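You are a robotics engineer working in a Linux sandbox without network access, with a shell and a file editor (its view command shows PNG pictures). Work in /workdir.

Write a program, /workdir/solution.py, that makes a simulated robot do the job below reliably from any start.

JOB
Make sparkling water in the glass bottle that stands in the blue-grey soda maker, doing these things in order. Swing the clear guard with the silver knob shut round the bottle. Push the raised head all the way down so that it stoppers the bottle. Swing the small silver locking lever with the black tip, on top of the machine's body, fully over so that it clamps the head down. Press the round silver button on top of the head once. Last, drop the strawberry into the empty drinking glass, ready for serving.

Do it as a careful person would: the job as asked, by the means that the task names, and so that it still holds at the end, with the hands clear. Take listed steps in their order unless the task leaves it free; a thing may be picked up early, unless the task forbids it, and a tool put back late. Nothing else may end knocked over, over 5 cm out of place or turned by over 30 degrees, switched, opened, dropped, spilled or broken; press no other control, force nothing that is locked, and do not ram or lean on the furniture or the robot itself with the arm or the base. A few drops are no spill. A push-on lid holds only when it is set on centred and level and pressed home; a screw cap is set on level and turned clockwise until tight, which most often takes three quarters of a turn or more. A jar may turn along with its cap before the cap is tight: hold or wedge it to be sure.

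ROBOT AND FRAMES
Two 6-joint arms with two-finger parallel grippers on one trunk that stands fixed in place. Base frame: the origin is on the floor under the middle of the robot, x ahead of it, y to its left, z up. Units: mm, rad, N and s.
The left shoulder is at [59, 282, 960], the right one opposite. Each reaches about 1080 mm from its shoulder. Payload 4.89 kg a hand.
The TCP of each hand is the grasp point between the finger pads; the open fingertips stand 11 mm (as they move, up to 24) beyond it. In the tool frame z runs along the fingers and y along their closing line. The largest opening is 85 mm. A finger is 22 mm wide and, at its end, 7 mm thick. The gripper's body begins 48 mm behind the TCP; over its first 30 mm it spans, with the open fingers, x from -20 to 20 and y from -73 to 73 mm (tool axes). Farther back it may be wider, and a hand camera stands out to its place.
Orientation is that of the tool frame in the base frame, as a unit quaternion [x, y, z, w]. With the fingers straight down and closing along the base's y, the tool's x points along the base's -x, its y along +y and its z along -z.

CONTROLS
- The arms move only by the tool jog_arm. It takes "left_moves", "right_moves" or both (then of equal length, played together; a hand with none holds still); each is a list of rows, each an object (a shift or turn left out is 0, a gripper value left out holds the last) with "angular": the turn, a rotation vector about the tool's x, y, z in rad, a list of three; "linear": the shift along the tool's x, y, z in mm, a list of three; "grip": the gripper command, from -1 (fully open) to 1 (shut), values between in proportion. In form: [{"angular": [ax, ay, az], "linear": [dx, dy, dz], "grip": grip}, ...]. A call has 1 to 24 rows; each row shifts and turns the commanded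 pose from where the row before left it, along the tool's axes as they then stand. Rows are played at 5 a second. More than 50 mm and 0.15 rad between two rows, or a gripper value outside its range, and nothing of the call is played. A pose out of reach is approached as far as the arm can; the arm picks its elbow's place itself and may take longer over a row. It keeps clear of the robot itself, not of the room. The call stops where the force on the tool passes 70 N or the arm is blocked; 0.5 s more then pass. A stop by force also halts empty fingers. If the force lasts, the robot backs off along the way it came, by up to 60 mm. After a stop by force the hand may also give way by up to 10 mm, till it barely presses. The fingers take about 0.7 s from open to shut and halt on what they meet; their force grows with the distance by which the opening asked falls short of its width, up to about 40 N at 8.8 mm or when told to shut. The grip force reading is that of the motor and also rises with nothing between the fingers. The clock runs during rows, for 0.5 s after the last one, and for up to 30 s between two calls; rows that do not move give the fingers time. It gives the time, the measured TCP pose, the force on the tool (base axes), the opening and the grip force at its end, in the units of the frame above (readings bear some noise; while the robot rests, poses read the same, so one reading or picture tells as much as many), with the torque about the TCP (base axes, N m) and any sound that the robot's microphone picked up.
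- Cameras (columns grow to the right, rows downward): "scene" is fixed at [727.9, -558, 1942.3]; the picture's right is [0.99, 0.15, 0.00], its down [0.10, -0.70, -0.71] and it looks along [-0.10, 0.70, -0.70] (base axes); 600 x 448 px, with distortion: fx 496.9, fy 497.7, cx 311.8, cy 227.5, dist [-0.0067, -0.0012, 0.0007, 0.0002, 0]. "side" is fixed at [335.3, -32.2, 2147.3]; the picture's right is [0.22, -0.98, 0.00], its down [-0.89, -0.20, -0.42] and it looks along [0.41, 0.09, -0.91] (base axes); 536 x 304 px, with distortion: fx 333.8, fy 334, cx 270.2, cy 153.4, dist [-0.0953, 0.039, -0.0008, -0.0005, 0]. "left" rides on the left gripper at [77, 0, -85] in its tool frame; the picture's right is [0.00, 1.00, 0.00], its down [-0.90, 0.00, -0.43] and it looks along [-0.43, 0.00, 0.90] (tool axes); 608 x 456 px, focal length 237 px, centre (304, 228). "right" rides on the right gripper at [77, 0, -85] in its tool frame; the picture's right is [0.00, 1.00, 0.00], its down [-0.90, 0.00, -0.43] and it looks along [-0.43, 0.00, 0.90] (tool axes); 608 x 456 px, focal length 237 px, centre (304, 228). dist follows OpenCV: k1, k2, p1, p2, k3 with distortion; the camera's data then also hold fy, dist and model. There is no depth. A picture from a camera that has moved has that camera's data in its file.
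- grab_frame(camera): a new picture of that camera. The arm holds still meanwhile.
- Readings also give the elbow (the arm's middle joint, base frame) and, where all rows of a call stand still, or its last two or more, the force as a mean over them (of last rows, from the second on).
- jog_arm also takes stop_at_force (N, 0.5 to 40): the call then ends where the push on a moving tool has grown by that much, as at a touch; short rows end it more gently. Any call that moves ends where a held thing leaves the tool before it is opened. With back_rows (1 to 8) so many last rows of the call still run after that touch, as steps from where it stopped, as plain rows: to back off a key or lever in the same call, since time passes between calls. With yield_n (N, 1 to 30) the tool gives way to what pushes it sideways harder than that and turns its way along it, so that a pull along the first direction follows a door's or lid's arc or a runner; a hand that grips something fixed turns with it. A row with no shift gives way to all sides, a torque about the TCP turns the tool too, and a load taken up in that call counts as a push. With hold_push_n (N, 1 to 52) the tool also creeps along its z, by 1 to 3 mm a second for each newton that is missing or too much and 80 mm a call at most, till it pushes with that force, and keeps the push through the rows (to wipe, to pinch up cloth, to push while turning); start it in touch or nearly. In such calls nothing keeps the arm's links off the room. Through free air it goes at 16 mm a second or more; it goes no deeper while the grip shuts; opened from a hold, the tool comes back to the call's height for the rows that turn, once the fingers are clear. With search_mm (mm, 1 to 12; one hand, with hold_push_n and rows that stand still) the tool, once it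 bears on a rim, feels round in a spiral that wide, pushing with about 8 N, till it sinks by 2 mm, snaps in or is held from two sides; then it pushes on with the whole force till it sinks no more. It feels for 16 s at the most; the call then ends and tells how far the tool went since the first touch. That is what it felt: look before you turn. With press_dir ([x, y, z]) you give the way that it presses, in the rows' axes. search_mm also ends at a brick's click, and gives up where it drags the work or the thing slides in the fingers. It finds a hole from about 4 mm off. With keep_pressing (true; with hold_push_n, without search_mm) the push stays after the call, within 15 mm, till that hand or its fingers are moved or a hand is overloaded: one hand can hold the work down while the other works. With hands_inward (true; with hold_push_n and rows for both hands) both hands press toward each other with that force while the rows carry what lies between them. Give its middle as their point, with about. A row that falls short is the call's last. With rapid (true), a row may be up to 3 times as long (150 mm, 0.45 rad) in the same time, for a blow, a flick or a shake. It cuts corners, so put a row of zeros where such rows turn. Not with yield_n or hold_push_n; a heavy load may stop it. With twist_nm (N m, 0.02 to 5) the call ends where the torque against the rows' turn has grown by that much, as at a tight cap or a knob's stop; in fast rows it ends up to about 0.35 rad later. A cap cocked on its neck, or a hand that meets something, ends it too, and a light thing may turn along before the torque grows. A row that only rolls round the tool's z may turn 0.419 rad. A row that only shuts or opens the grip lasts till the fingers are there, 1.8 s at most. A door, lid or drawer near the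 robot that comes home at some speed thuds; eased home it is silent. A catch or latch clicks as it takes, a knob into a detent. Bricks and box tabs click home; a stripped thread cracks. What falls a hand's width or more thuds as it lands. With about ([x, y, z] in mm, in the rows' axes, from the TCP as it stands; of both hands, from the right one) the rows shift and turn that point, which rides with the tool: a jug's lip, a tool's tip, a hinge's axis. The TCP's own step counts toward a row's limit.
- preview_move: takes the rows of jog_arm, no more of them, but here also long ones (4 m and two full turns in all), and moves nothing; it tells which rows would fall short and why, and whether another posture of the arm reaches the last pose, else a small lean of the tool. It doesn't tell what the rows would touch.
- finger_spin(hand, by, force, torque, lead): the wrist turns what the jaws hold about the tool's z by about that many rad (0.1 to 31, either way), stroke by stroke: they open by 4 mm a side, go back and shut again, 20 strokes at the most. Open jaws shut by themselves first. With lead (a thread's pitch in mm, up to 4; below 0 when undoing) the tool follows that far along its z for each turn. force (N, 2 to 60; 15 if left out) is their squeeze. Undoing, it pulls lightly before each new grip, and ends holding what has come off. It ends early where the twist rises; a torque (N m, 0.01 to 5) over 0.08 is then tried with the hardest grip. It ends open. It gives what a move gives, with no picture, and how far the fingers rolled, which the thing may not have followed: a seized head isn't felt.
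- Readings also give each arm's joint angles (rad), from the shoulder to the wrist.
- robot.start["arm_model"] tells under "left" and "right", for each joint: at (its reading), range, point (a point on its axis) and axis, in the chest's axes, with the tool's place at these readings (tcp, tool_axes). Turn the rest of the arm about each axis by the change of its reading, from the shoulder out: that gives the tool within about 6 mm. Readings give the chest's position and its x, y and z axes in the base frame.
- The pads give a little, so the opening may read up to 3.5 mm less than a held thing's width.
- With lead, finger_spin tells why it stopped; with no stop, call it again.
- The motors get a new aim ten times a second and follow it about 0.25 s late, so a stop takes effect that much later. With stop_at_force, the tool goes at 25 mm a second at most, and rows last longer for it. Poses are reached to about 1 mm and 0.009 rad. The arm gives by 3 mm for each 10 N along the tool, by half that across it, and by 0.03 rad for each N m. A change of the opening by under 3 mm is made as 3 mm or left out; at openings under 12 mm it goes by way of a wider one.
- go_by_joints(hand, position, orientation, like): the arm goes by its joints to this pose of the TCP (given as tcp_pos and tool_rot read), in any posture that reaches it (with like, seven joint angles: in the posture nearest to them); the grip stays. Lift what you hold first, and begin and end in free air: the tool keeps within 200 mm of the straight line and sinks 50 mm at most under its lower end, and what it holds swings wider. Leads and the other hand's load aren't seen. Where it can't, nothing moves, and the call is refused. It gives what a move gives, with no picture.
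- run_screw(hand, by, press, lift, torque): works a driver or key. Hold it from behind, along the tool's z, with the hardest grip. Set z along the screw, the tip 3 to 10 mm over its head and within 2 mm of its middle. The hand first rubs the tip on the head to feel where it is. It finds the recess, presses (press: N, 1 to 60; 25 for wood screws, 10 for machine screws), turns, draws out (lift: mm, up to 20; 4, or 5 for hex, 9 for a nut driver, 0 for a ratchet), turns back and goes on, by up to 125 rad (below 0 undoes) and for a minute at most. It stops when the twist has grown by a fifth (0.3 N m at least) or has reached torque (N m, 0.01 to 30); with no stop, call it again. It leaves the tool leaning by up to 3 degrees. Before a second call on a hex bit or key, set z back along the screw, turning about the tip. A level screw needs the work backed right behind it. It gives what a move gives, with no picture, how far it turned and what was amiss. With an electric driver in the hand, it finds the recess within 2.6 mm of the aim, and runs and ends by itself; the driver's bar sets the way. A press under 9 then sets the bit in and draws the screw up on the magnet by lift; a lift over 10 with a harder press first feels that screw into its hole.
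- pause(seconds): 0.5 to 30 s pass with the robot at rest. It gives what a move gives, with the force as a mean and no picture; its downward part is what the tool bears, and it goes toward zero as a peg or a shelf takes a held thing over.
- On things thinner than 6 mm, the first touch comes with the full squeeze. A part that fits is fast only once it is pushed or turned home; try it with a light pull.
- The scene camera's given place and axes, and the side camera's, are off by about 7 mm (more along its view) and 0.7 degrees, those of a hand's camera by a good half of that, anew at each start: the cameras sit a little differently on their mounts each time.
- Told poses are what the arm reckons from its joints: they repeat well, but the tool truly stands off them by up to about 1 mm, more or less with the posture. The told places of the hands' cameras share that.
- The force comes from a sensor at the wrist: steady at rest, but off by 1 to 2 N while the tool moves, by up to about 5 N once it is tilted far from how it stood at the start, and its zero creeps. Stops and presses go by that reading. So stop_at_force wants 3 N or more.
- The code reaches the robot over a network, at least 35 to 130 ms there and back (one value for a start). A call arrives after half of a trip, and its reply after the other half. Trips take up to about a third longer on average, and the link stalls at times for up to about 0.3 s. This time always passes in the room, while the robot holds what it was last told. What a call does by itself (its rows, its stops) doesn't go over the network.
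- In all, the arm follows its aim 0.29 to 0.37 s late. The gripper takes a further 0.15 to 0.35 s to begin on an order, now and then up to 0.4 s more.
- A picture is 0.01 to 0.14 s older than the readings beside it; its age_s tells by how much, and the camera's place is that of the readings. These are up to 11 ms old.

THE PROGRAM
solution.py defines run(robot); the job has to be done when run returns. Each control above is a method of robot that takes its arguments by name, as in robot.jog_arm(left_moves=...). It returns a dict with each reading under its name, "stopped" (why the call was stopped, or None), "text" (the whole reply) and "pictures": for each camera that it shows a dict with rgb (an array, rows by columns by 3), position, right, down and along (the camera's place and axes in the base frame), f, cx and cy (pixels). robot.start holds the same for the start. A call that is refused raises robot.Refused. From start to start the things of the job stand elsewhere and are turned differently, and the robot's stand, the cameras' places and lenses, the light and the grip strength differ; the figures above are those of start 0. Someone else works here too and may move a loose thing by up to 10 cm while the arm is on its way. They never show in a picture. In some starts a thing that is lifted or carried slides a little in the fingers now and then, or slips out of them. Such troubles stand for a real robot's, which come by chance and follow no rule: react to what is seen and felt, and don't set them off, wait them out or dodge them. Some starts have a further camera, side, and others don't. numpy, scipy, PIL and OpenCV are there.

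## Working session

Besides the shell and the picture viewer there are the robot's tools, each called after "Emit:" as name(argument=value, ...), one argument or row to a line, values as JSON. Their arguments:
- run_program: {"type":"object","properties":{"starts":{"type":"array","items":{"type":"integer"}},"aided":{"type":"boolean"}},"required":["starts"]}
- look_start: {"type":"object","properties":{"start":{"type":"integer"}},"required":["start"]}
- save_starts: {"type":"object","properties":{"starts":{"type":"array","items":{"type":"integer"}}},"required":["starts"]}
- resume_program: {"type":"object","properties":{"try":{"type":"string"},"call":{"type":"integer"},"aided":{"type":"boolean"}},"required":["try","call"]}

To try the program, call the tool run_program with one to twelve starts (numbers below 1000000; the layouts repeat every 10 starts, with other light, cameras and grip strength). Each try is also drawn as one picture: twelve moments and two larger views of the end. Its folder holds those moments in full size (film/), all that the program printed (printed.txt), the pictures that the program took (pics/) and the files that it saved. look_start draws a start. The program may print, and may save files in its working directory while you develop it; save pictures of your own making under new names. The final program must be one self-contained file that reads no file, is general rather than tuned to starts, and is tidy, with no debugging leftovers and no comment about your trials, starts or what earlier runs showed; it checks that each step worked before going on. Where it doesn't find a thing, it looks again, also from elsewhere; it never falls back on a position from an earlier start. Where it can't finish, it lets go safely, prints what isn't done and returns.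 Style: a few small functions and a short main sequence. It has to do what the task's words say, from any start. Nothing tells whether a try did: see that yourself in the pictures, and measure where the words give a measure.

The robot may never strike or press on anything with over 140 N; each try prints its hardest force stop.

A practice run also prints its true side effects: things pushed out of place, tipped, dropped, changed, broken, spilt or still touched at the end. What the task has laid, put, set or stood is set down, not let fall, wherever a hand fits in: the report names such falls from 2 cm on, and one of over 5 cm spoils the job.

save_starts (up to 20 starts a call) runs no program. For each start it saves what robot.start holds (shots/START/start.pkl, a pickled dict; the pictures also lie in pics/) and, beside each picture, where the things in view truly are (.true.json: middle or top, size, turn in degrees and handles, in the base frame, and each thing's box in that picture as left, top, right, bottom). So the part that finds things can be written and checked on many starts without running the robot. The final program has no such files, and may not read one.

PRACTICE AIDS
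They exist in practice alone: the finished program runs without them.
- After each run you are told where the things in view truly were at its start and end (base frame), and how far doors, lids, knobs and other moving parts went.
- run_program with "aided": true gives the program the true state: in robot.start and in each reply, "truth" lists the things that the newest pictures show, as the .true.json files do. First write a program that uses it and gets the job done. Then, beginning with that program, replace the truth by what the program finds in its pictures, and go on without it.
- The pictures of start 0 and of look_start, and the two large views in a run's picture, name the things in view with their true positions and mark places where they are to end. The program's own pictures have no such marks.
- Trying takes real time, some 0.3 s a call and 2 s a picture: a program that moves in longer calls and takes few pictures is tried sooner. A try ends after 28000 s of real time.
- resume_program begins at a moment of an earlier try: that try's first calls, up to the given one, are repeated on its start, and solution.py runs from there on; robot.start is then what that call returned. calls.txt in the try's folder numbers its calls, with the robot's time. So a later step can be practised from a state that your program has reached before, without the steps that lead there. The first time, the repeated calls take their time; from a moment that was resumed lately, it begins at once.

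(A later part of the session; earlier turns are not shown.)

View /workdir/w/m_scene.png

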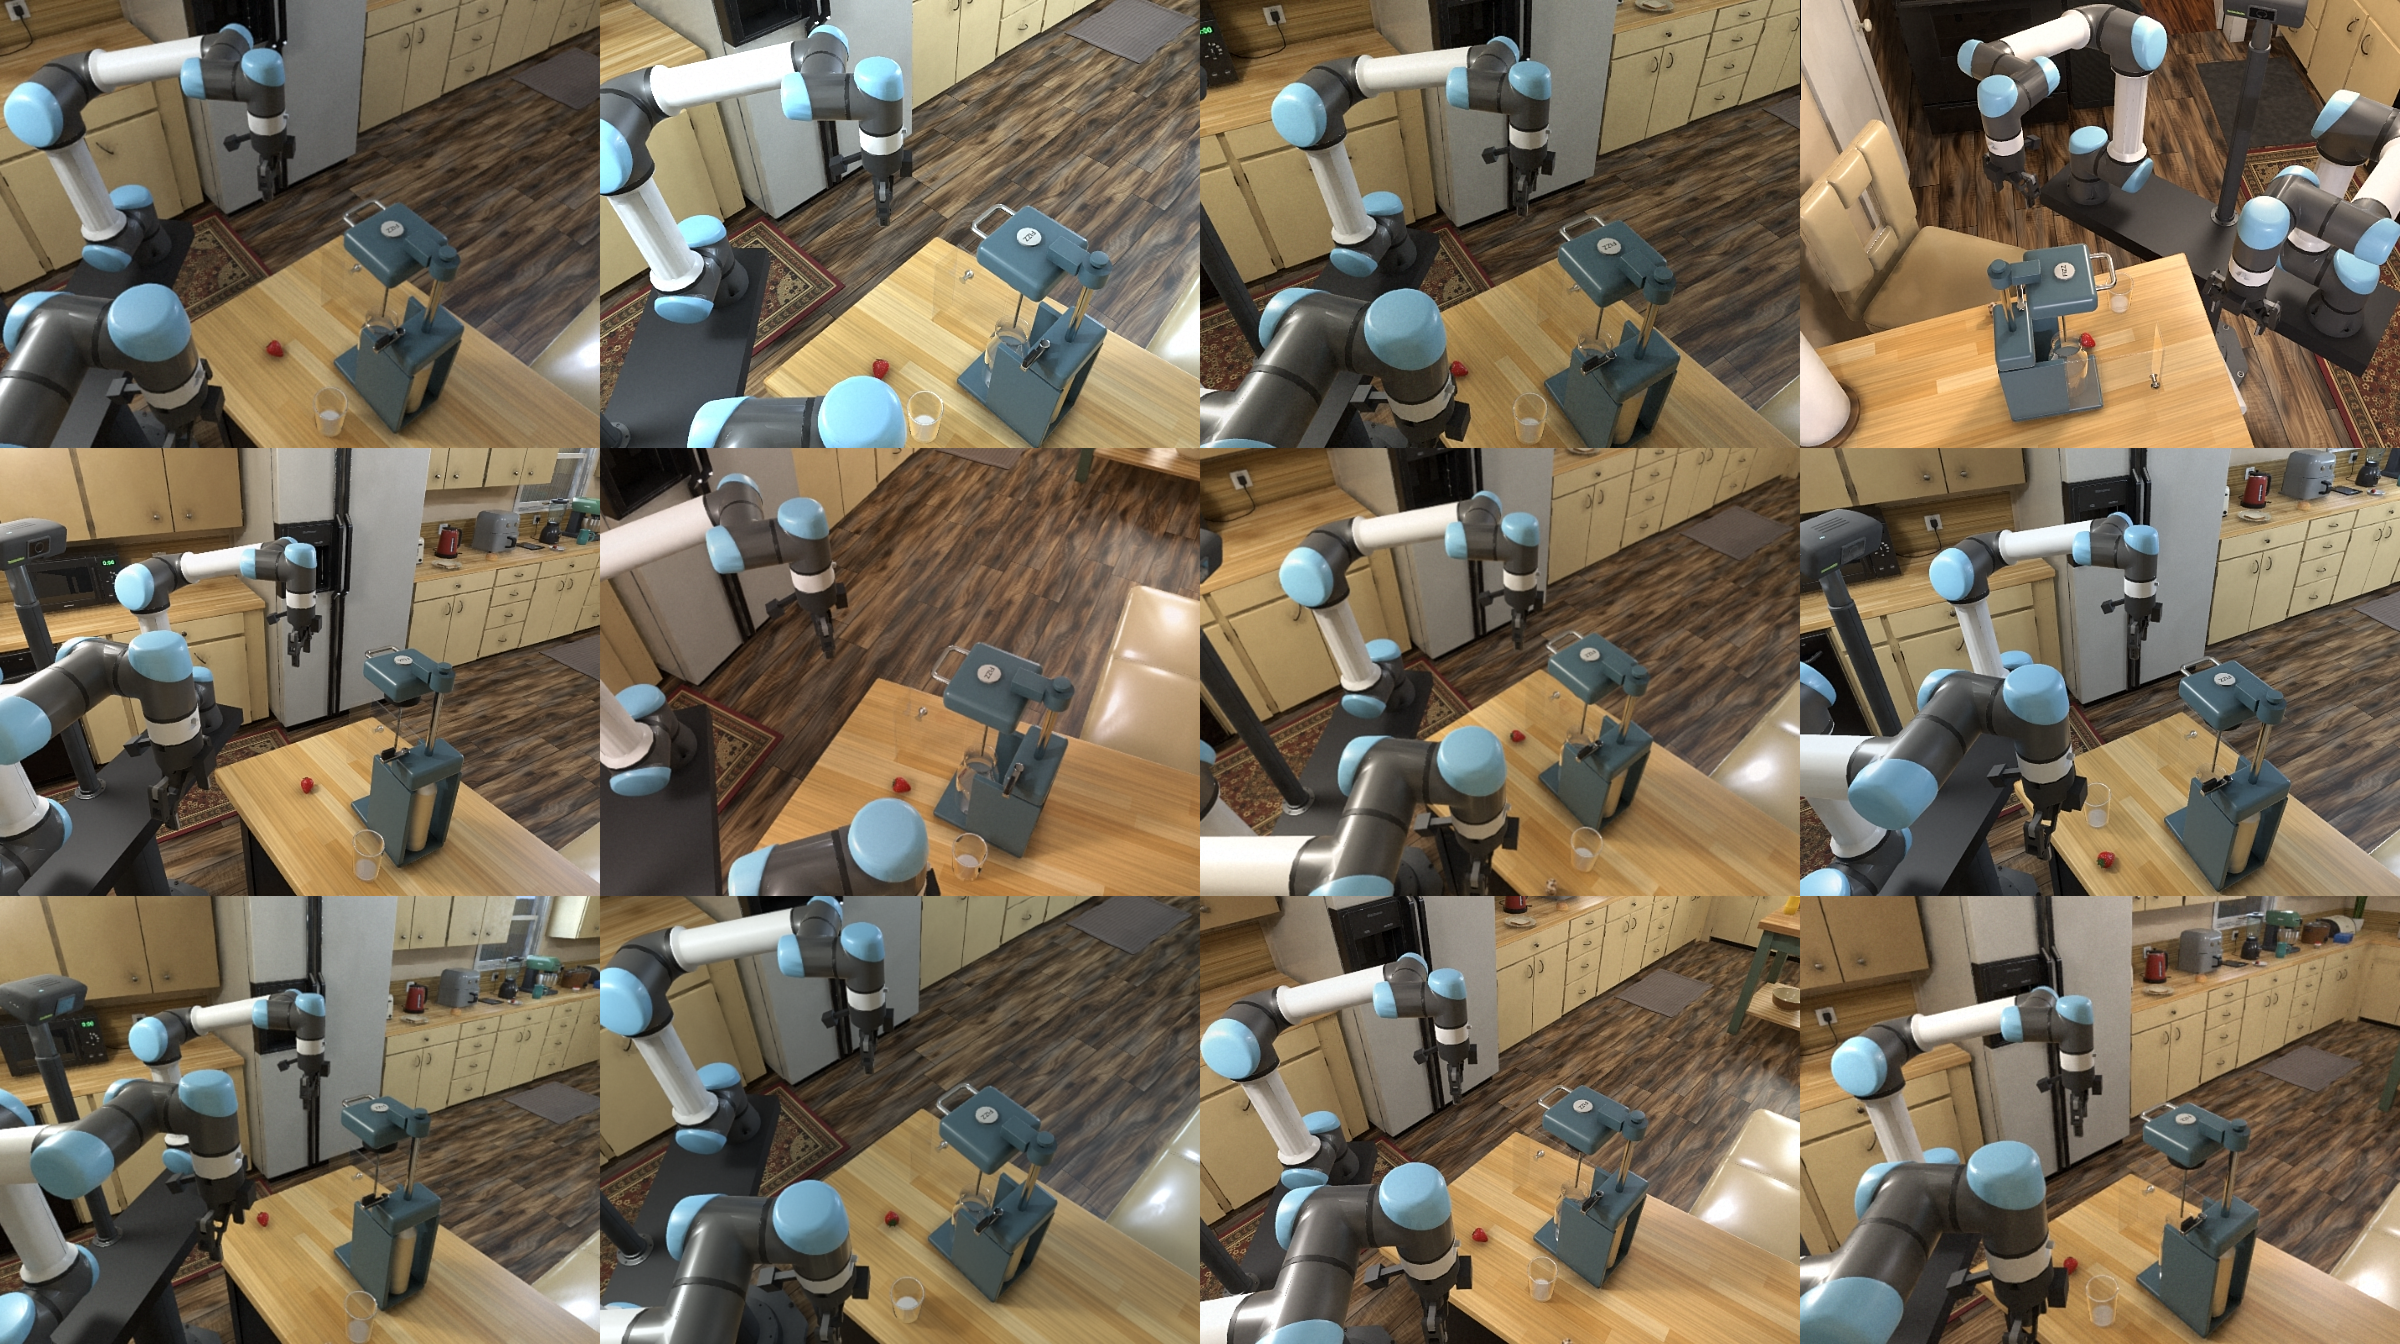

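```bash
cd /workdir; python3 -c "
from PIL import Image
L=[(1,(310,190,530,448)),(3,(170,220,400,448)),(5,(280,180,500,438)),(9,(290,170,510,428))]
M=Image.new('RGB',(880*2,1032))
for k,(i,b) in enumerate(L[:2]):
    im=Image.open(f'shots/{i}/pics/000_scene.png').convert('RGB').crop(b)
    M.paste(im.resize((im.width*4,im.height*4),Image.LANCZOS),(k*880,0))
M.save('w/z1.png')
"
```

```text
(no output)
```

View /workdir/w/z1.png

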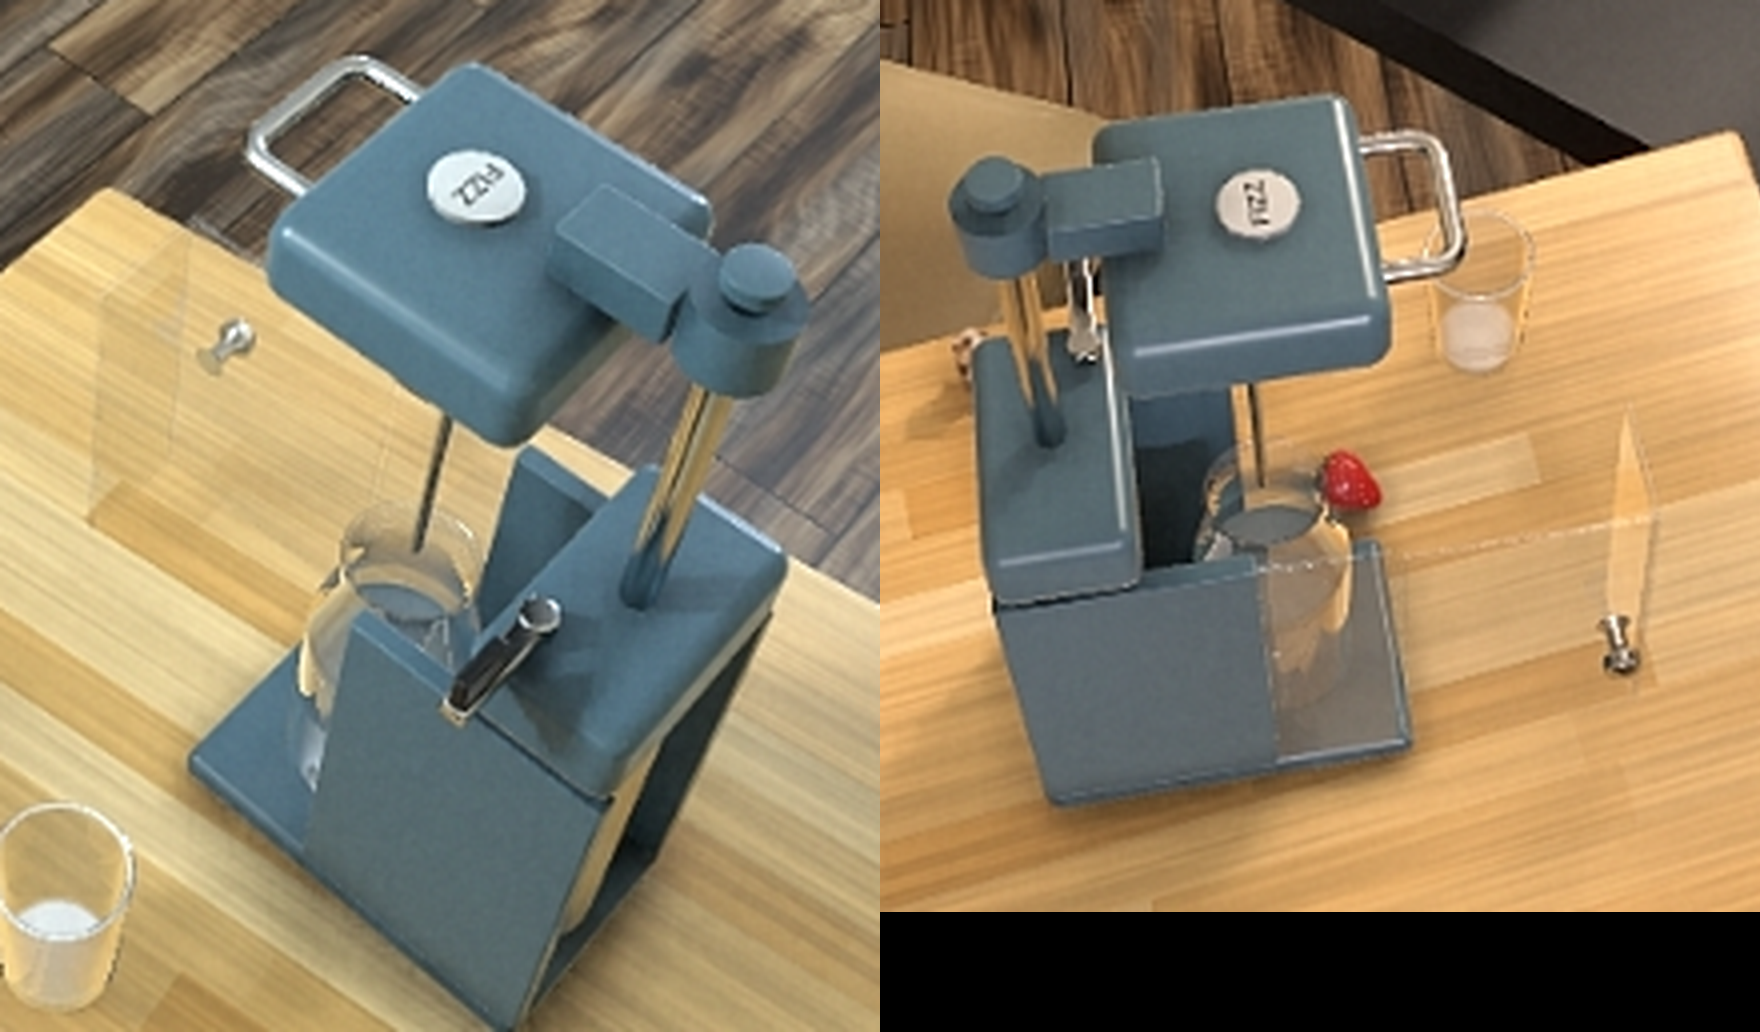

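```bash
cd /workdir; cat > w/lib0.py <<'EOF'
import numpy as np
import cv2
from scipy.spatial.transform import Rotation as Rot

UP = np.array([0.0, 0.0, 1.0])
CAM_AT = np.array([77.0, 0.0, -85.0])
CAM_AXES = np.array([[0, -0.9028, -0.43], [1, 0, 0], [0, -0.43, 0.9028]], float)  # columns right, down, along


def unit(v):
    v = np.asarray(v, float)
    return v / np.linalg.norm(v)


def rotv(v):
    return cv2.Rodrigues(np.asarray(v, float))[0]


def logr(R):
    return Rot.from_matrix(R).as_rotvec()


def frame(z, x):
    z = unit(z)
    x = unit(np.asarray(x, float) - z * np.dot(x, z))
    return np.column_stack([x, np.cross(z, x), z])


class Kin:
    def __init__(self, model, chest):
        self.idx = [i for i, a in enumerate(model["axis"]) if np.linalg.norm(a) > 0.5]
        self.at = np.array(model["at"])[self.idx]
        self.range = np.array(model["range"])[self.idx]
        self.point = np.array(model["point"])[self.idx] + chest
        self.axis = np.array([unit(model["axis"][i]) for i in self.idx])
        self.tcp = np.array(model["tcp"]) + chest
        self.axes = Rot.from_matrix(np.array(model["tool_axes"]).T).as_matrix()

    def fk(self, q):
        R, t = np.eye(3), np.zeros(3)
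        pts, axs = [], []
        for a, p, d in zip(self.axis, self.point, q - self.at):
            pts.append(R @ p + t)
            axs.append(R @ a)
            S = rotv(a * d)
            t = t + R @ (p - S @ p)
            R = R @ S
        return R @ self.tcp + t, R @ self.axes, np.array(pts), np.array(axs)

    def ik(self, p, R, q):
        q = np.array(q, float)
        for _ in range(40):
            pp, RR, pts, axs = self.fk(q)
            e = np.r_[(p - pp) / 300, cv2.Rodrigues(R @ RR.T)[0].ravel()]
            if np.abs(e).max() < 1e-3:
                return q
            J = np.vstack([np.cross(axs, pp - pts).T / 300, axs.T])
            dq = J.T @ np.linalg.solve(J @ J.T + 1e-3 * np.eye(6), e)
            q = np.clip(q + dq * min(1, 0.4 / np.abs(dq).max()), self.range[:, 0], self.range[:, 1])
        return None


class Arm:
    def __init__(self, robot, side):
        self.robot, self.side = robot, side
        self.kin = Kin(robot.start["arm_model"][side], np.array(robot.start["chest position"]))
        self.take(robot.start)

    def take(self, r):
        s = self.side
        self.last = r
        self.p = np.array(r[s + "_tcp_pos"], float)
        self.R = Rot.from_quat(r[s + "_tool_rot"]).as_matrix()
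        self.q = np.array(r[s + "_joint angles"])[self.kin.idx]
        self.force = np.array(r[s + "_force"], float)
        self.gap = r[s + "_finger_gap"]
        return r

    def rows(self, poses, step=45.0, turn=0.13):
        out, p0, R0 = [], self.p, self.R
        for p1, R1 in poses:
            w = logr(R0.T @ R1)
            n = max(1, int(np.ceil(max(np.linalg.norm(p1 - p0) / step, np.linalg.norm(w) / turn))))
            for k in range(n):
                Rk = R0 @ rotv(w * k / n)
                out.append({"linear": (Rk.T @ (p1 - p0) / n).tolist(), "angular": (w / n).tolist()})
            p0, R0 = p1, R1
        return out

    def jog(self, rows, **kw):
        for i in range(0, len(rows), 24):
            r = self.take(self.robot.jog_arm(**{self.side + "_moves": rows[i:i + 24]}, **kw))
            if r["stopped"]:
                break
        return r

    def move(self, poses, step=45.0, turn=0.13, grip=None, **kw):
        rows = self.rows(poses, step, turn)
        if grip is not None:
            rows[0]["grip"] = grip
        return self.jog(rows, **kw)

    def look(self):
        return self.robot.grab_frame(camera=self.side)["pictures"][self.side]


def cam_pose(eye, target, xhint):
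    """Tool pose that puts the hand camera at eye, looking at target, picture-up toward xhint."""
    along = unit(np.asarray(target, float) - eye)
    down = -unit(np.asarray(xhint, float) - along * np.dot(xhint, along))
    R = np.column_stack([np.cross(down, along), down, along]) @ CAM_AXES.T
    R = Rot.from_matrix(R).as_matrix()
    return np.asarray(eye, float) - R @ CAM_AT, R
EOF
cat > w/t1.py <<'EOF'
import sys; sys.path.insert(0,'w')
from lib0 import *
import pickle
np.set_printoptions(precision=2,suppress=True)
s=pickle.load(open('shots/0/start.pkl','rb'))
K={k:Kin(s['arm_model'][k],np.array(s['chest position'])) for k in ('left','right')}
B=np.array([771,21,952.]);u=unit([-1,1,0]);v=np.cross(UP,u)
M=lambda a,b,c:B+a*u+b*v+c*UP
def chk(side,poses):
    k=K[side];q=k.at.copy();p0,R0=k.fk(q)[:2]
    for p1,R1 in poses:
        w=logr(R0.T@R1)
        for t in np.linspace(0,1,15)[1:]:
            q2=k.ik(p0+(p1-p0)*t,R0@rotv(w*t),q)
            if q2 is None: print('fail at',t);break
            q=q2
        print(side,p1,R1[:,2],q)
        p0,R0=p1,R1
chk('left',[cam_pose(M(380,0,330),M(0,0,200),-UP),cam_pose(M(300,-150,400),M(50,0,200),-UP),cam_pose(M(200,0,560),M(0,0,400),-UP),cam_pose(M(200,200,520),M(0,0,330),-UP)])
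chk('right',[cam_pose(M(0,380,330),M(-40,0,250),-UP),cam_pose(M(-100,260,400),M(-80,50,280),-UP),cam_pose(M(0,200,560),M(-40,0,400),-UP)])
EOF
python3 w/t1.py
```

```text
left [ 583.34  208.66 1277.63] [ 0.51 -0.51 -0.7 ] [-0.11 -0.21  1.73  2.09  0.98 -0.72]
left [ 691.43  233.23 1317.04] [ 0.12 -0.49 -0.87] [-0.11  0.31  0.85  1.24  1.05 -1.41]
fail at 0.7142857142857142
left [ 704.8    87.2  1469.12] [ 0.31 -0.31 -0.9 ] [ 0.09  0.54  0.26  1.11  1.2  -0.83]
fail at 0.07142857142857142
left [ 597.73   21.   1438.11] [ 0.51  0.   -0.86] [ 0.09  0.54  0.26  1.11  1.2  -0.83]
right [ 591.12 -175.8  1291.76] [ 0.62  0.5  -0.61] [-0.03 -0.2   1.79  2.38  1.03 -0.48]
right [ 729.06 -147.38 1326.34] [ 0.36  0.44 -0.82] [ 0.05  0.3   0.97  1.71  1.14 -0.73]
fail at 0.7142857142857142
right [ 718.42  -61.19 1470.14] [ 0.37  0.25 -0.9 ] [ 0.2   0.6   0.2   1.26  1.33 -0.44]
```

```bash
cd /workdir; cat > w/exp1.py <<'EOF'

def run(robot):
    np.set_printoptions(precision=2, suppress=True)
    T = {t["name"]: t for t in robot.start["truth"]}
    B = np.array(T["soda maker button"]["centre"]); B[2] = 952
    u = unit([-1, 1, 0]); v = np.cross(UP, u)
    M = lambda a, b, c: B + a * u + b * v + c * UP
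    L, Rr = Arm(robot, "left"), Arm(robot, "right")
    home = {a.side: (a.p.copy(), a.R.copy()) for a in (L, Rr)}
    for arm, views in ((L, [(M(380, 0, 400), M(0, 0, 280), -UP), (M(330, -170, 420), M(100, -30, 200), -UP), (M(300, 100, 560), M(0, 0, 400), -v)]),
                       (Rr, [(M(0, 380, 400), M(-40, 0, 280), -UP), (M(-100, 260, 420), M(-80, 50, 290), -UP), (M(30, 240, 560), M(-40, 0, 400), -u)])):
        for e, t, h in views:
            p, R = cam_pose(e, t, h)
            print("ik", arm.kin.ik(p, R, arm.q))
            r = arm.move([(p, R)])
            print(r["text"])
            print("err", arm.p - p, logr(arm.R.T @ R), arm.kin.fk(arm.q)[0] - arm.p)
            arm.look()
        arm.move([home[arm.side]])
EOF
cat w/lib0.py w/exp1.py > solution.py
cat >> w/t1.py <<'EOF'
print()
chk('left',[cam_pose(*a) for a in [(M(380, 0, 400), M(0, 0, 280), -UP), (M(330, -170, 420), M(100, -30, 200), -UP), (M(300, 100, 560), M(0, 0, 400), -v)]])
chk('right',[cam_pose(*a) for a in [(M(0, 380, 400), M(-40, 0, 280), -UP), (M(-100, 260, 420), M(-80, 50, 290), -UP), (M(30, 240, 560), M(-40, 0, 400), -u)]])
EOF
python3 w/t1.py | tail -8
```

```text
right [ 718.42  -61.19 1470.14] [ 0.37  0.25 -0.9 ] [ 0.2   0.6   0.2   1.26  1.33 -0.44]

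left [ 583.39  208.61 1350.36] [ 0.52 -0.52 -0.68] [-0.12 -0.19  1.55  1.94  0.96 -0.72]
left [ 682.9   271.63 1328.02] [ 0.1  -0.41 -0.9 ] [-0.15  0.33  0.76  1.14  1.13 -1.47]
left [ 559.27   90.42 1458.03] [ 0.94  0.01 -0.35] [ 0.56 -0.05  1.44  2.55  2.1  -1.69]
right [ 591.44 -175.54 1350.54] [ 0.57  0.46 -0.68] [-0.   -0.16  1.55  2.08  1.09 -0.51]
right [ 728.44 -148.12 1342.43] [ 0.35  0.42 -0.84] [ 0.06  0.33  0.87  1.61  1.16 -0.73]
right [ 643.13  -55.78 1448.47] [ 0.9   0.01 -0.43] [ 0.52  0.15  1.2   2.42  2.02 -1.73]
```

Emit:
run_program(
  starts=[0],
  aided=true,
)

```text
start 0: the program ran to its end; ended at 23 s after 14 calls; force stops 0; side effects: none; picture: runs/002_start0/film.png
truly, at the start (base frame, mm): soda maker guard middle [713.0, 155.0, 1073.0], turned to 90.0 degrees (shut 0.0, open 120.0); soda maker head middle [781.0, 11.0, 1349.0], slid to 153.7 (shut 0.0, open 155.0); soda maker head lock middle [786.0, -88.0, 1231.0], turned to 90.0 degrees (shut 0.0, open 90.0); soda maker button middle [771.0, 21.0, 1377.0], slid to -0.0 (shut 0.0, open 2.0); strawberry middle [559.0, 24.0, 967.0], turned 152.0 degrees; juice glass middle [696.0, -120.0, 997.0], turned 71.0 degrees; cork middle [735.0, -255.0, 972.0], turned 135.0 degrees; carafe middle [778.0, 14.0, 1056.0], turned -135.0 degrees; soda maker middle [803.0, -11.0, 1186.0], turned -135.0 degrees; paper towel roll middle [469.0, 218.0, 789.0], turned 142.0 degrees
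truly, at the end (base frame, mm): soda maker guard middle [713.0, 155.0, 1073.0], turned to 90.0 degrees (shut 0.0, open 120.0); soda maker head middle [781.0, 11.0, 1349.0], slid to 153.7 (shut 0.0, open 155.0); soda maker head lock middle [786.0, -88.0, 1231.0], turned to 90.0 degrees (shut 0.0, open 90.0); soda maker button middle [771.0, 21.0, 1377.0], slid to -0.0 (shut 0.0, open 2.0); strawberry middle [559.0, 24.0, 967.0], turned 152.0 degrees; juice glass middle [696.0, -120.0, 997.0], turned 71.0 degrees; cork middle [735.0, -255.0, 972.0], turned 135.0 degrees; carafe middle [778.0, 14.0, 1056.0], turned -135.0 degrees; soda maker middle [803.0, -11.0, 1186.0], turned -135.0 degrees; paper towel roll middle [469.0, 218.0, 789.0], turned 142.0 degrees
truly, parts that move: soda maker guard turns from 0 (shut) to 120 (open) degrees: 90 at the start, 90 to 90 on the way, 90 at the end; soda maker head slides from 0 (shut) to 155 (open) mm: 153.7 at the start, 153.7 to 153.7 on the way, 153.7 at the end; soda maker head lock turns from 0 (shut) to 90 (open) degrees: 90 at the start, 90 to 90 on the way, 90 at the end; soda maker button slides from 0 (shut) to 2 (open) mm: -0 at the start, -0 to -0 on the way, -0 at the end
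orce: [0.3, -0.1, 0.2]
left_wrist_torque: [0.02, 0.01, 0.0]
left_finger_gap: 85.3
left_grasp_force: 0.0
left_joint angles: [0.009, -0.065, 0.0, 1.408, 1.344, 1.573, 0.002]
left_elbow: [32.8, 413.1, 1384.2]
right_tcp_pos: [590.6, -175.6, 1350.9]
right_tool_rot: [-0.308, 0.863, 0.131, 0.377]
right_force: [-2.4, 1.5, -0.7]
right_wrist_torque: [-0.11, -0.34, -0.26]
right_finger_gap: 85.3
right_grasp_force: 0.0
right_joint angles: [-0.002, -0.164, 0.0, 1.55, 2.082, 1.094, -0.51]
right_elbow: [-9.9, -413.1, 1379.0]
right joints allow a turn about the tool's z of: [3.491, -2.443]
chest position: [0.0, -0.2, 959.9]
chest axes: [[1.0, 0.0, 0.0], [0.0, 1.0, 0.0], [0.0, 0.0, 1.0]]
err [-0.84 -0.06  0.36] [-0.   -0.    0.01] [ 0.41 -0.52 -0.5 ]
ik [ 0.06  0.33  0.87  1.61  1.16 -0.73]
t: 15.9
left_tcp_pos: [513.1, 282.6, 1230.4]
left_tool_rot: [0.003, 1.0, 0.001, 0.0]
left_force: [-0.3, 0.1, 0.2]
left_wrist_torque: [-0.02, -0.07, 0.0]
left_finger_gap: 85.3
left_grasp_force: 0.1
left_joint angles: [0.009, -0.065, 0.0, 1.408, 1.344, 1.573, 0.002]
left_elbow: [31.8, 413.2, 1384.0]
right_tcp_pos: [727.8, -147.7, 1342.1]
right_tool_rot: [-0.408, 0.868, 0.122, 0.256]
right_force: [-1.4, 1.3, -0.3]
right_wrist_torque: [-0.16, -0.22, -0.15]
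right_finger_gap: 85.3
right_grasp_force: 0.0
right_joint angles: [0.061, 0.328, 0.0, 0.871, 1.614, 1.159, -0.73]
right_elbow: [196.0, -404.9, 1362.1]
right joints allow a turn about the tool's z of: [3.665, -2.269]
chest position: [-0.1, -0.2, 959.9]
chest axes: [[1.0, 0.0001, 0.0002], [-0.0001, 1.0, 0.0], [-0.0002, 0.0, 1.0]]
err [-0.64  0.42 -0.33] [ 0.  0. -0.] [-0.08 -0.34 -0.04]
ik [ 0.52  0.15  1.2   2.43  2.02 -1.74]
t: 19.0
left_tcp_pos: [513.2, 282.2, 1230.2]
left_tool_rot: [0.003, 1.0, 0.0, 0.0]
left_force: [0.0, -0.4, -0.3]
left_wrist_torque: [0.06, -0.01, -0.01]
left_finger_gap: 85.3
left_grasp_force: 0.0
left_joint angles: [0.009, -0.065, 0.0, 1.408, 1.344, 1.571, 0.002]
left_elbow: [32.9, 412.8, 1383.9]
right_tcp_pos: [643.6, -57.6, 1448.3]
right_tool_rot: [0.707, -0.463, 0.443, -0.298]
right_force: [-3.0, 1.9, -1.8]
right_wrist_torque: [-0.1, -0.48, -0.19]
right_finger_gap: 85.3
right_grasp_force: 0.2
right_joint angles: [0.513, 0.152, 0.0, 1.203, 2.428, 2.019, -1.738]
right_elbow: [113.0, -381.9, 1380.1]
right joints allow a turn about the tool's z of: [4.712, -1.222]
chest position: [0.0, -0.2, 959.9]
chest axes: [[1.0, 0.0, 0.0], [0.0, 1.0, 0.0], [0.0, 0.0, 1.0]]
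err [ 0.47 -1.82 -0.17] [-0.  0.  0.] [ 0.37 -0.16 -0.61]
```

```bash
cd /workdir; ls runs/002_start0 runs/002_start0/pics runs/002_start0/film; cat runs/002_start0/calls.txt | cut -c1-200; cat > w/mont.py <<'EOF'
import sys
from PIL import Image
out,cols,scale=sys.argv[1],int(sys.argv[2]),float(sys.argv[3])
ims=[Image.open(f).convert('RGB') for f in sys.argv[4:]]
ims=[i.resize((int(i.width*scale),int(i.height*scale)),Image.LANCZOS) for i in ims]
W=max(i.width for i in ims);H=max(i.height for i in ims)
M=Image.new('RGB',(W*cols,H*((len(ims)+cols-1)//cols)))
for k,im in enumerate(ims): M.paste(im,((k%cols)*W,(k//cols)*H))
M.save(out)
EOF
python3 w/mont.py w/a.png 3 1.1 $(ls runs/002_start0/pics/*.png | tail -6)
```

```text
runs/002_start0:
calls.txt
film
film.png
pics
printed.txt
solution.py

runs/002_start0/film:
00_0s.png
01_0s.png
02_8s.png
03_8s.png
04_8s.png
05_14s.png
06_14s.png
07_23s.png
08_23s.png
09_23s.png
10_23s.png
11_23s.png

runs/002_start0/pics:
000_left.json
000_left.png
000_right.json
000_right.png
000_scene.json
000_scene.png
000_side.json
000_side.png
002_left.json
002_left.png
004_left.json
004_left.png
007_left.json
007_left.png
011_right.json
011_right.png
013_right.json
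013_right.png
015_right.json
015_right.png
1 2.5 s jog_arm
2 2.5 s grab_frame
3 4.6 s jog_arm
4 4.6 s grab_frame
5 7.6 s jog_arm
6 7.7 s grab_frame
7 11.9 s jog_arm
8 14.4 s jog_arm
9 14.4 s grab_frame
10 15.9 s jog_arm
11 15.9 s grab_frame
12 19.0 s jog_arm
13 19.1 s grab_frame
14 23.1 s jog_arm
```

View /workdir/w/a.png

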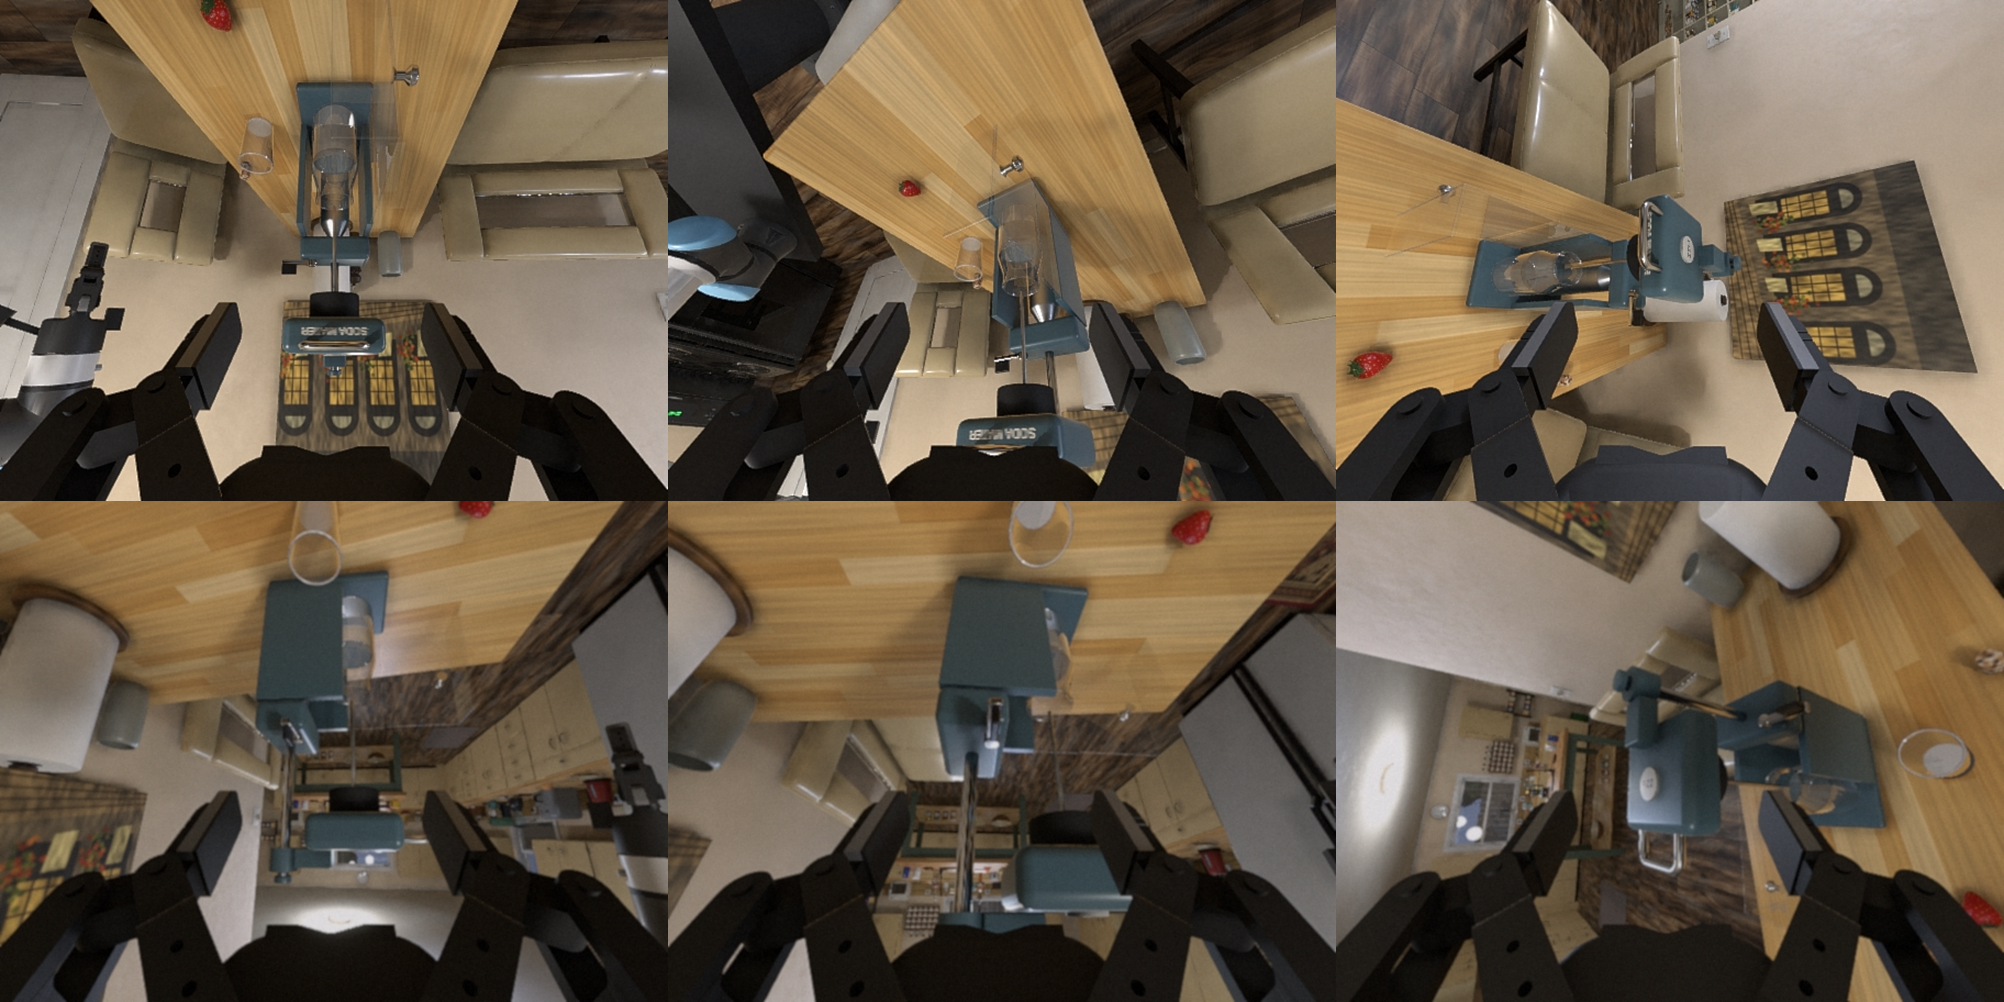

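```bash
cd /workdir; cat > w/util.py <<'EOF'
import sys; sys.path.insert(0,'/workdir/w')
import json, numpy as np, cv2, pickle, glob
from lib0 import unit, UP
np.set_printoptions(precision=2,suppress=True,linewidth=160)
def load(f):
    j=json.load(open(f.replace('.png','.json')))
    j={k:(np.array(v) if isinstance(v,list) else v) for k,v in j.items()}
    j['rgb']=cv2.imread(f)[:,:,::-1].copy(); return j
def proj(c,P):
    d=np.asarray(P,float)-c['position']
    x=d@c['right']/(d@c['along']); y=d@c['down']/(d@c['along'])
    if 'dist' in c:
        k1,k2,p1,p2,k3=c['dist'];r=x*x+y*y;g=1+k1*r+k2*r*r+k3*r**3
        x,y=x*g+2*p1*x*y+p2*(r+2*x*x),y*g+p1*(r+2*y*y)+2*p2*x*y
    return np.stack([c['cx']+c['f']*x,c['cy']+c.get('fy',c['f'])*y],-1)
def truth(i):
    d={}
    for f in glob.glob(f'/workdir/shots/{i%10}/pics/*.true.json'):
        for t in json.load(open(f))['things']: d[t['name']]=t
    return d
def mframe(i):
    B=np.array(truth(i)['soda maker button']['centre']);B[2]=952
    u=unit([-1,1,0]);v=np.cross(UP,u)
    return B,np.array([u,v,UP])
def rect(c,i,axis,val,ra,rb,s=3,g=20):
    B,A=mframe(i)
    a=np.arange(ra[0],ra[1],1/s);b=np.arange(rb[1],rb[0],-1/s)
    aa,bb=np.meshgrid(a,b);L=[aa,bb];L.insert(axis,aa*0+val)
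    uv=proj(c,B+np.stack(L,-1)@A).astype(np.float32)
    im=cv2.remap(c['rgb'],uv[...,0],uv[...,1],cv2.INTER_CUBIC)
    im=(255*(im/255.)**0.75).astype(np.uint8);o=im.copy()
    for x in range(-400,600,g):
        if ra[0]<=x<ra[1]:
            X=int((x-ra[0])*s);cv2.line(o,(X,0),(X,im.shape[0]),(255,255,0),1);cv2.putText(im,str(x),(X+2,12),0,.4,(255,0,0),1);cv2.putText(o,str(x),(X+2,12),0,.4,(255,0,0),1)
        if rb[0]<=x<rb[1]:
            Y=int((rb[1]-x)*s);cv2.line(o,(0,Y),(im.shape[1],Y),(255,255,0),1);cv2.putText(im,str(x),(2,Y-2),0,.4,(255,0,0),1);cv2.putText(o,str(x),(2,Y-2),0,.4,(255,0,0),1)
    return cv2.addWeighted(im,.7,o,.3,0)
def hcat(L):
    H=max(i.shape[0] for i in L)
    return np.hstack([np.pad(i,((0,H-i.shape[0]),(0,4),(0,0))) for i in L])
def vcat(L):
    W=max(i.shape[1] for i in L)
    return np.vstack([np.pad(i,((0,4),(0,W-i.shape[1]),(0,0))) for i in L])
def save(f,im): cv2.imwrite(f,np.ascontiguousarray(im[:,:,::-1]))
EOF
cat > w/t2.py <<'EOF'
from util import *
D='runs/002_start0/pics/'
a=load(D+'002_left.png');b=load(D+'011_right.png')
save('w/a.png',hcat([rect(a,0,0,45,(-110,110),(-20,490),2.5),rect(a,0,0,-88,(-110,130),(200,490),2.5),rect(b,0,1,60,(-170,120),(-20,490),2.5)]))
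EOF
python3 w/t2.py
```

```text
(no output)
```

View /workdir/w/a.png

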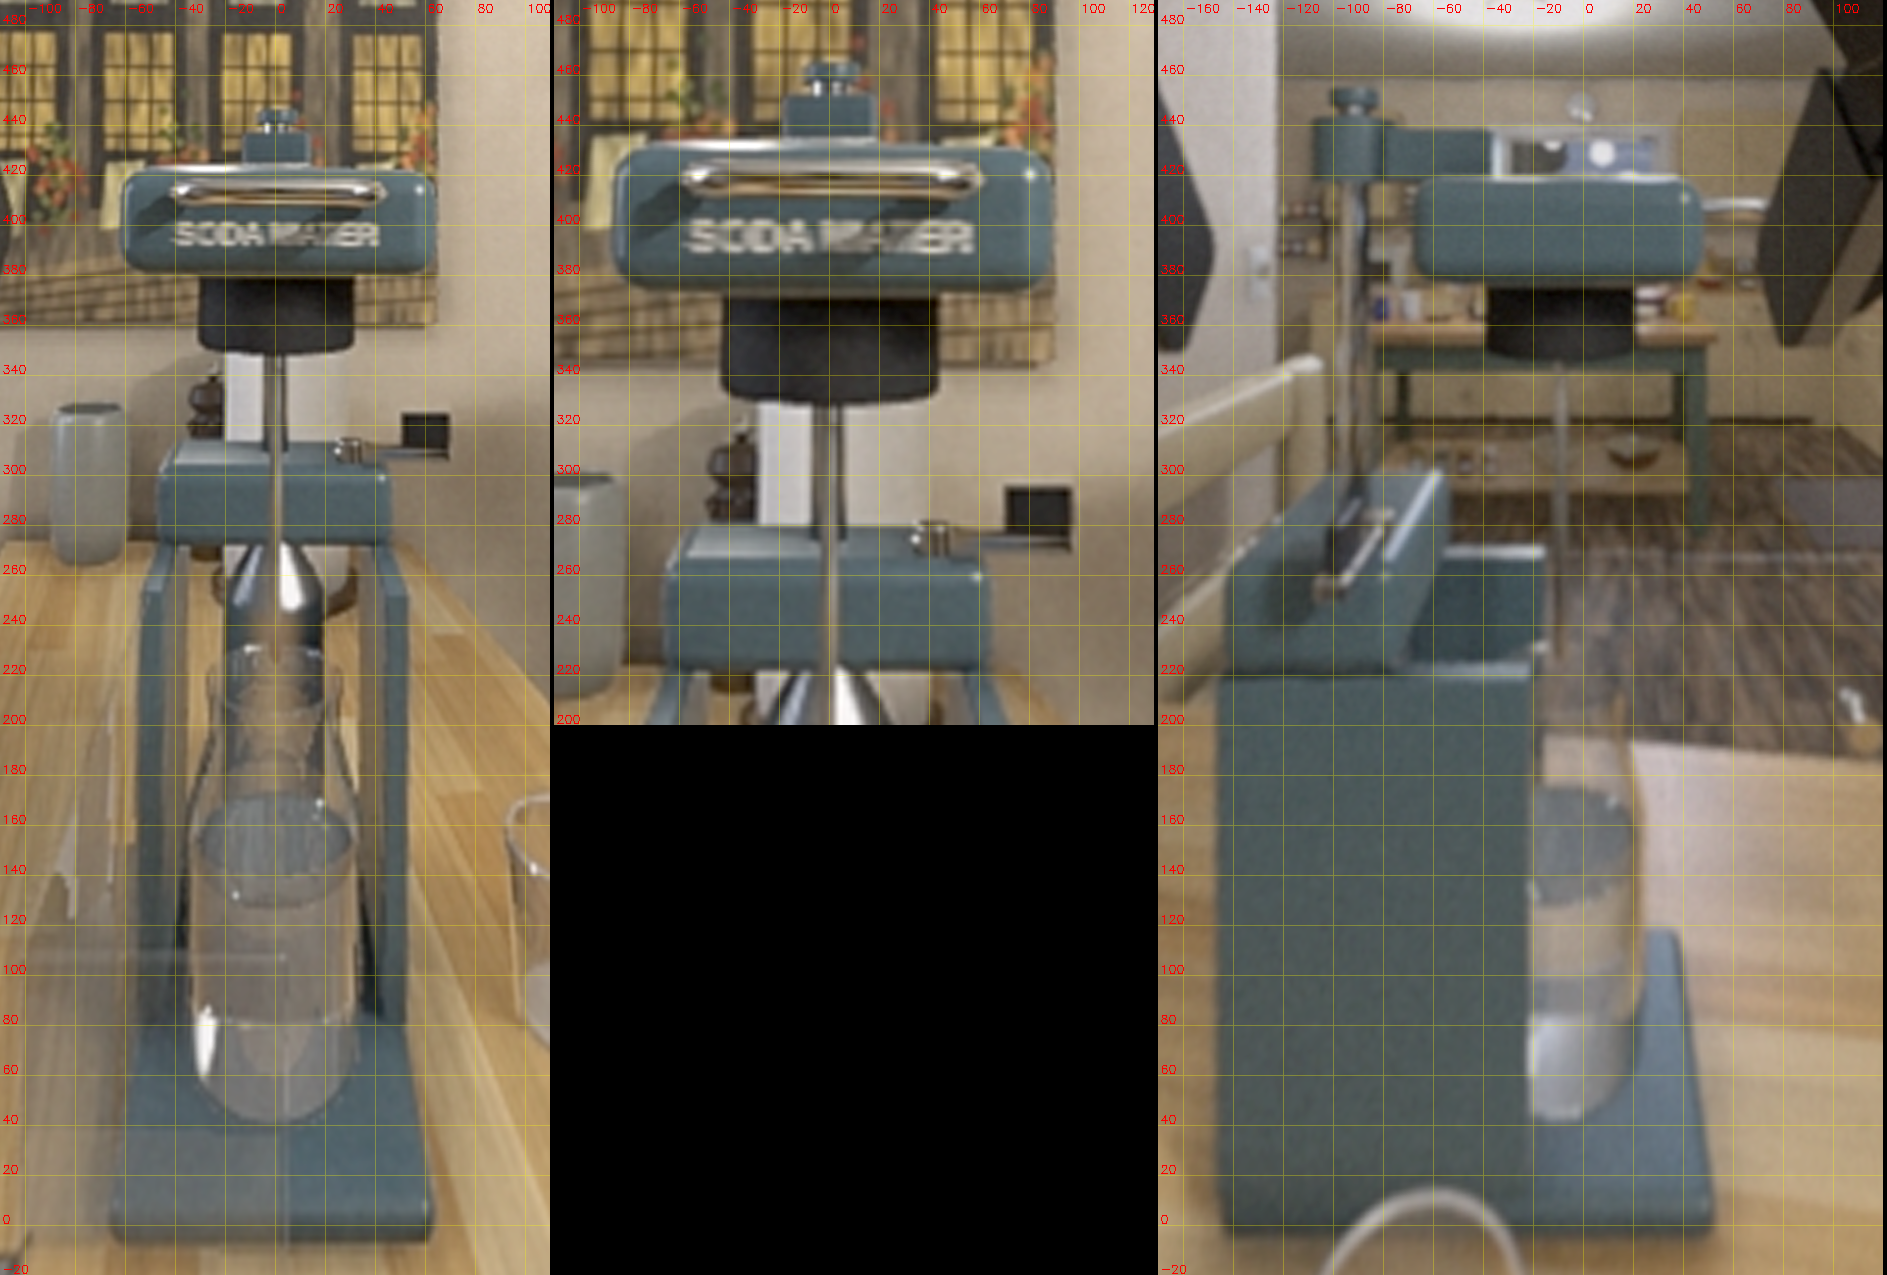

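```bash
cd /workdir; cat > w/t3.py <<'EOF'
from util import *
import util
util.mframe=lambda i:(np.array([512.7,282,1229.5]),np.eye(3))
L=[]
for i in (8,4):
    a=load(f'shots/{i}/pics/000_scene.png')
    L.append(rect(a,0,1,0,(-200,100),(-30,330),2.2))
util.mframe=lambda i:(np.array([512.7,-282,1229.5]),np.eye(3))
a=load('runs/002_start0/pics/002_left.png')
L.append(rect(a,0,1,0,(-140,100),(-30,330),2.2))
save('w/a.png',hcat(L))
EOF
python3 w/t3.py
```

```text
(no output)
```

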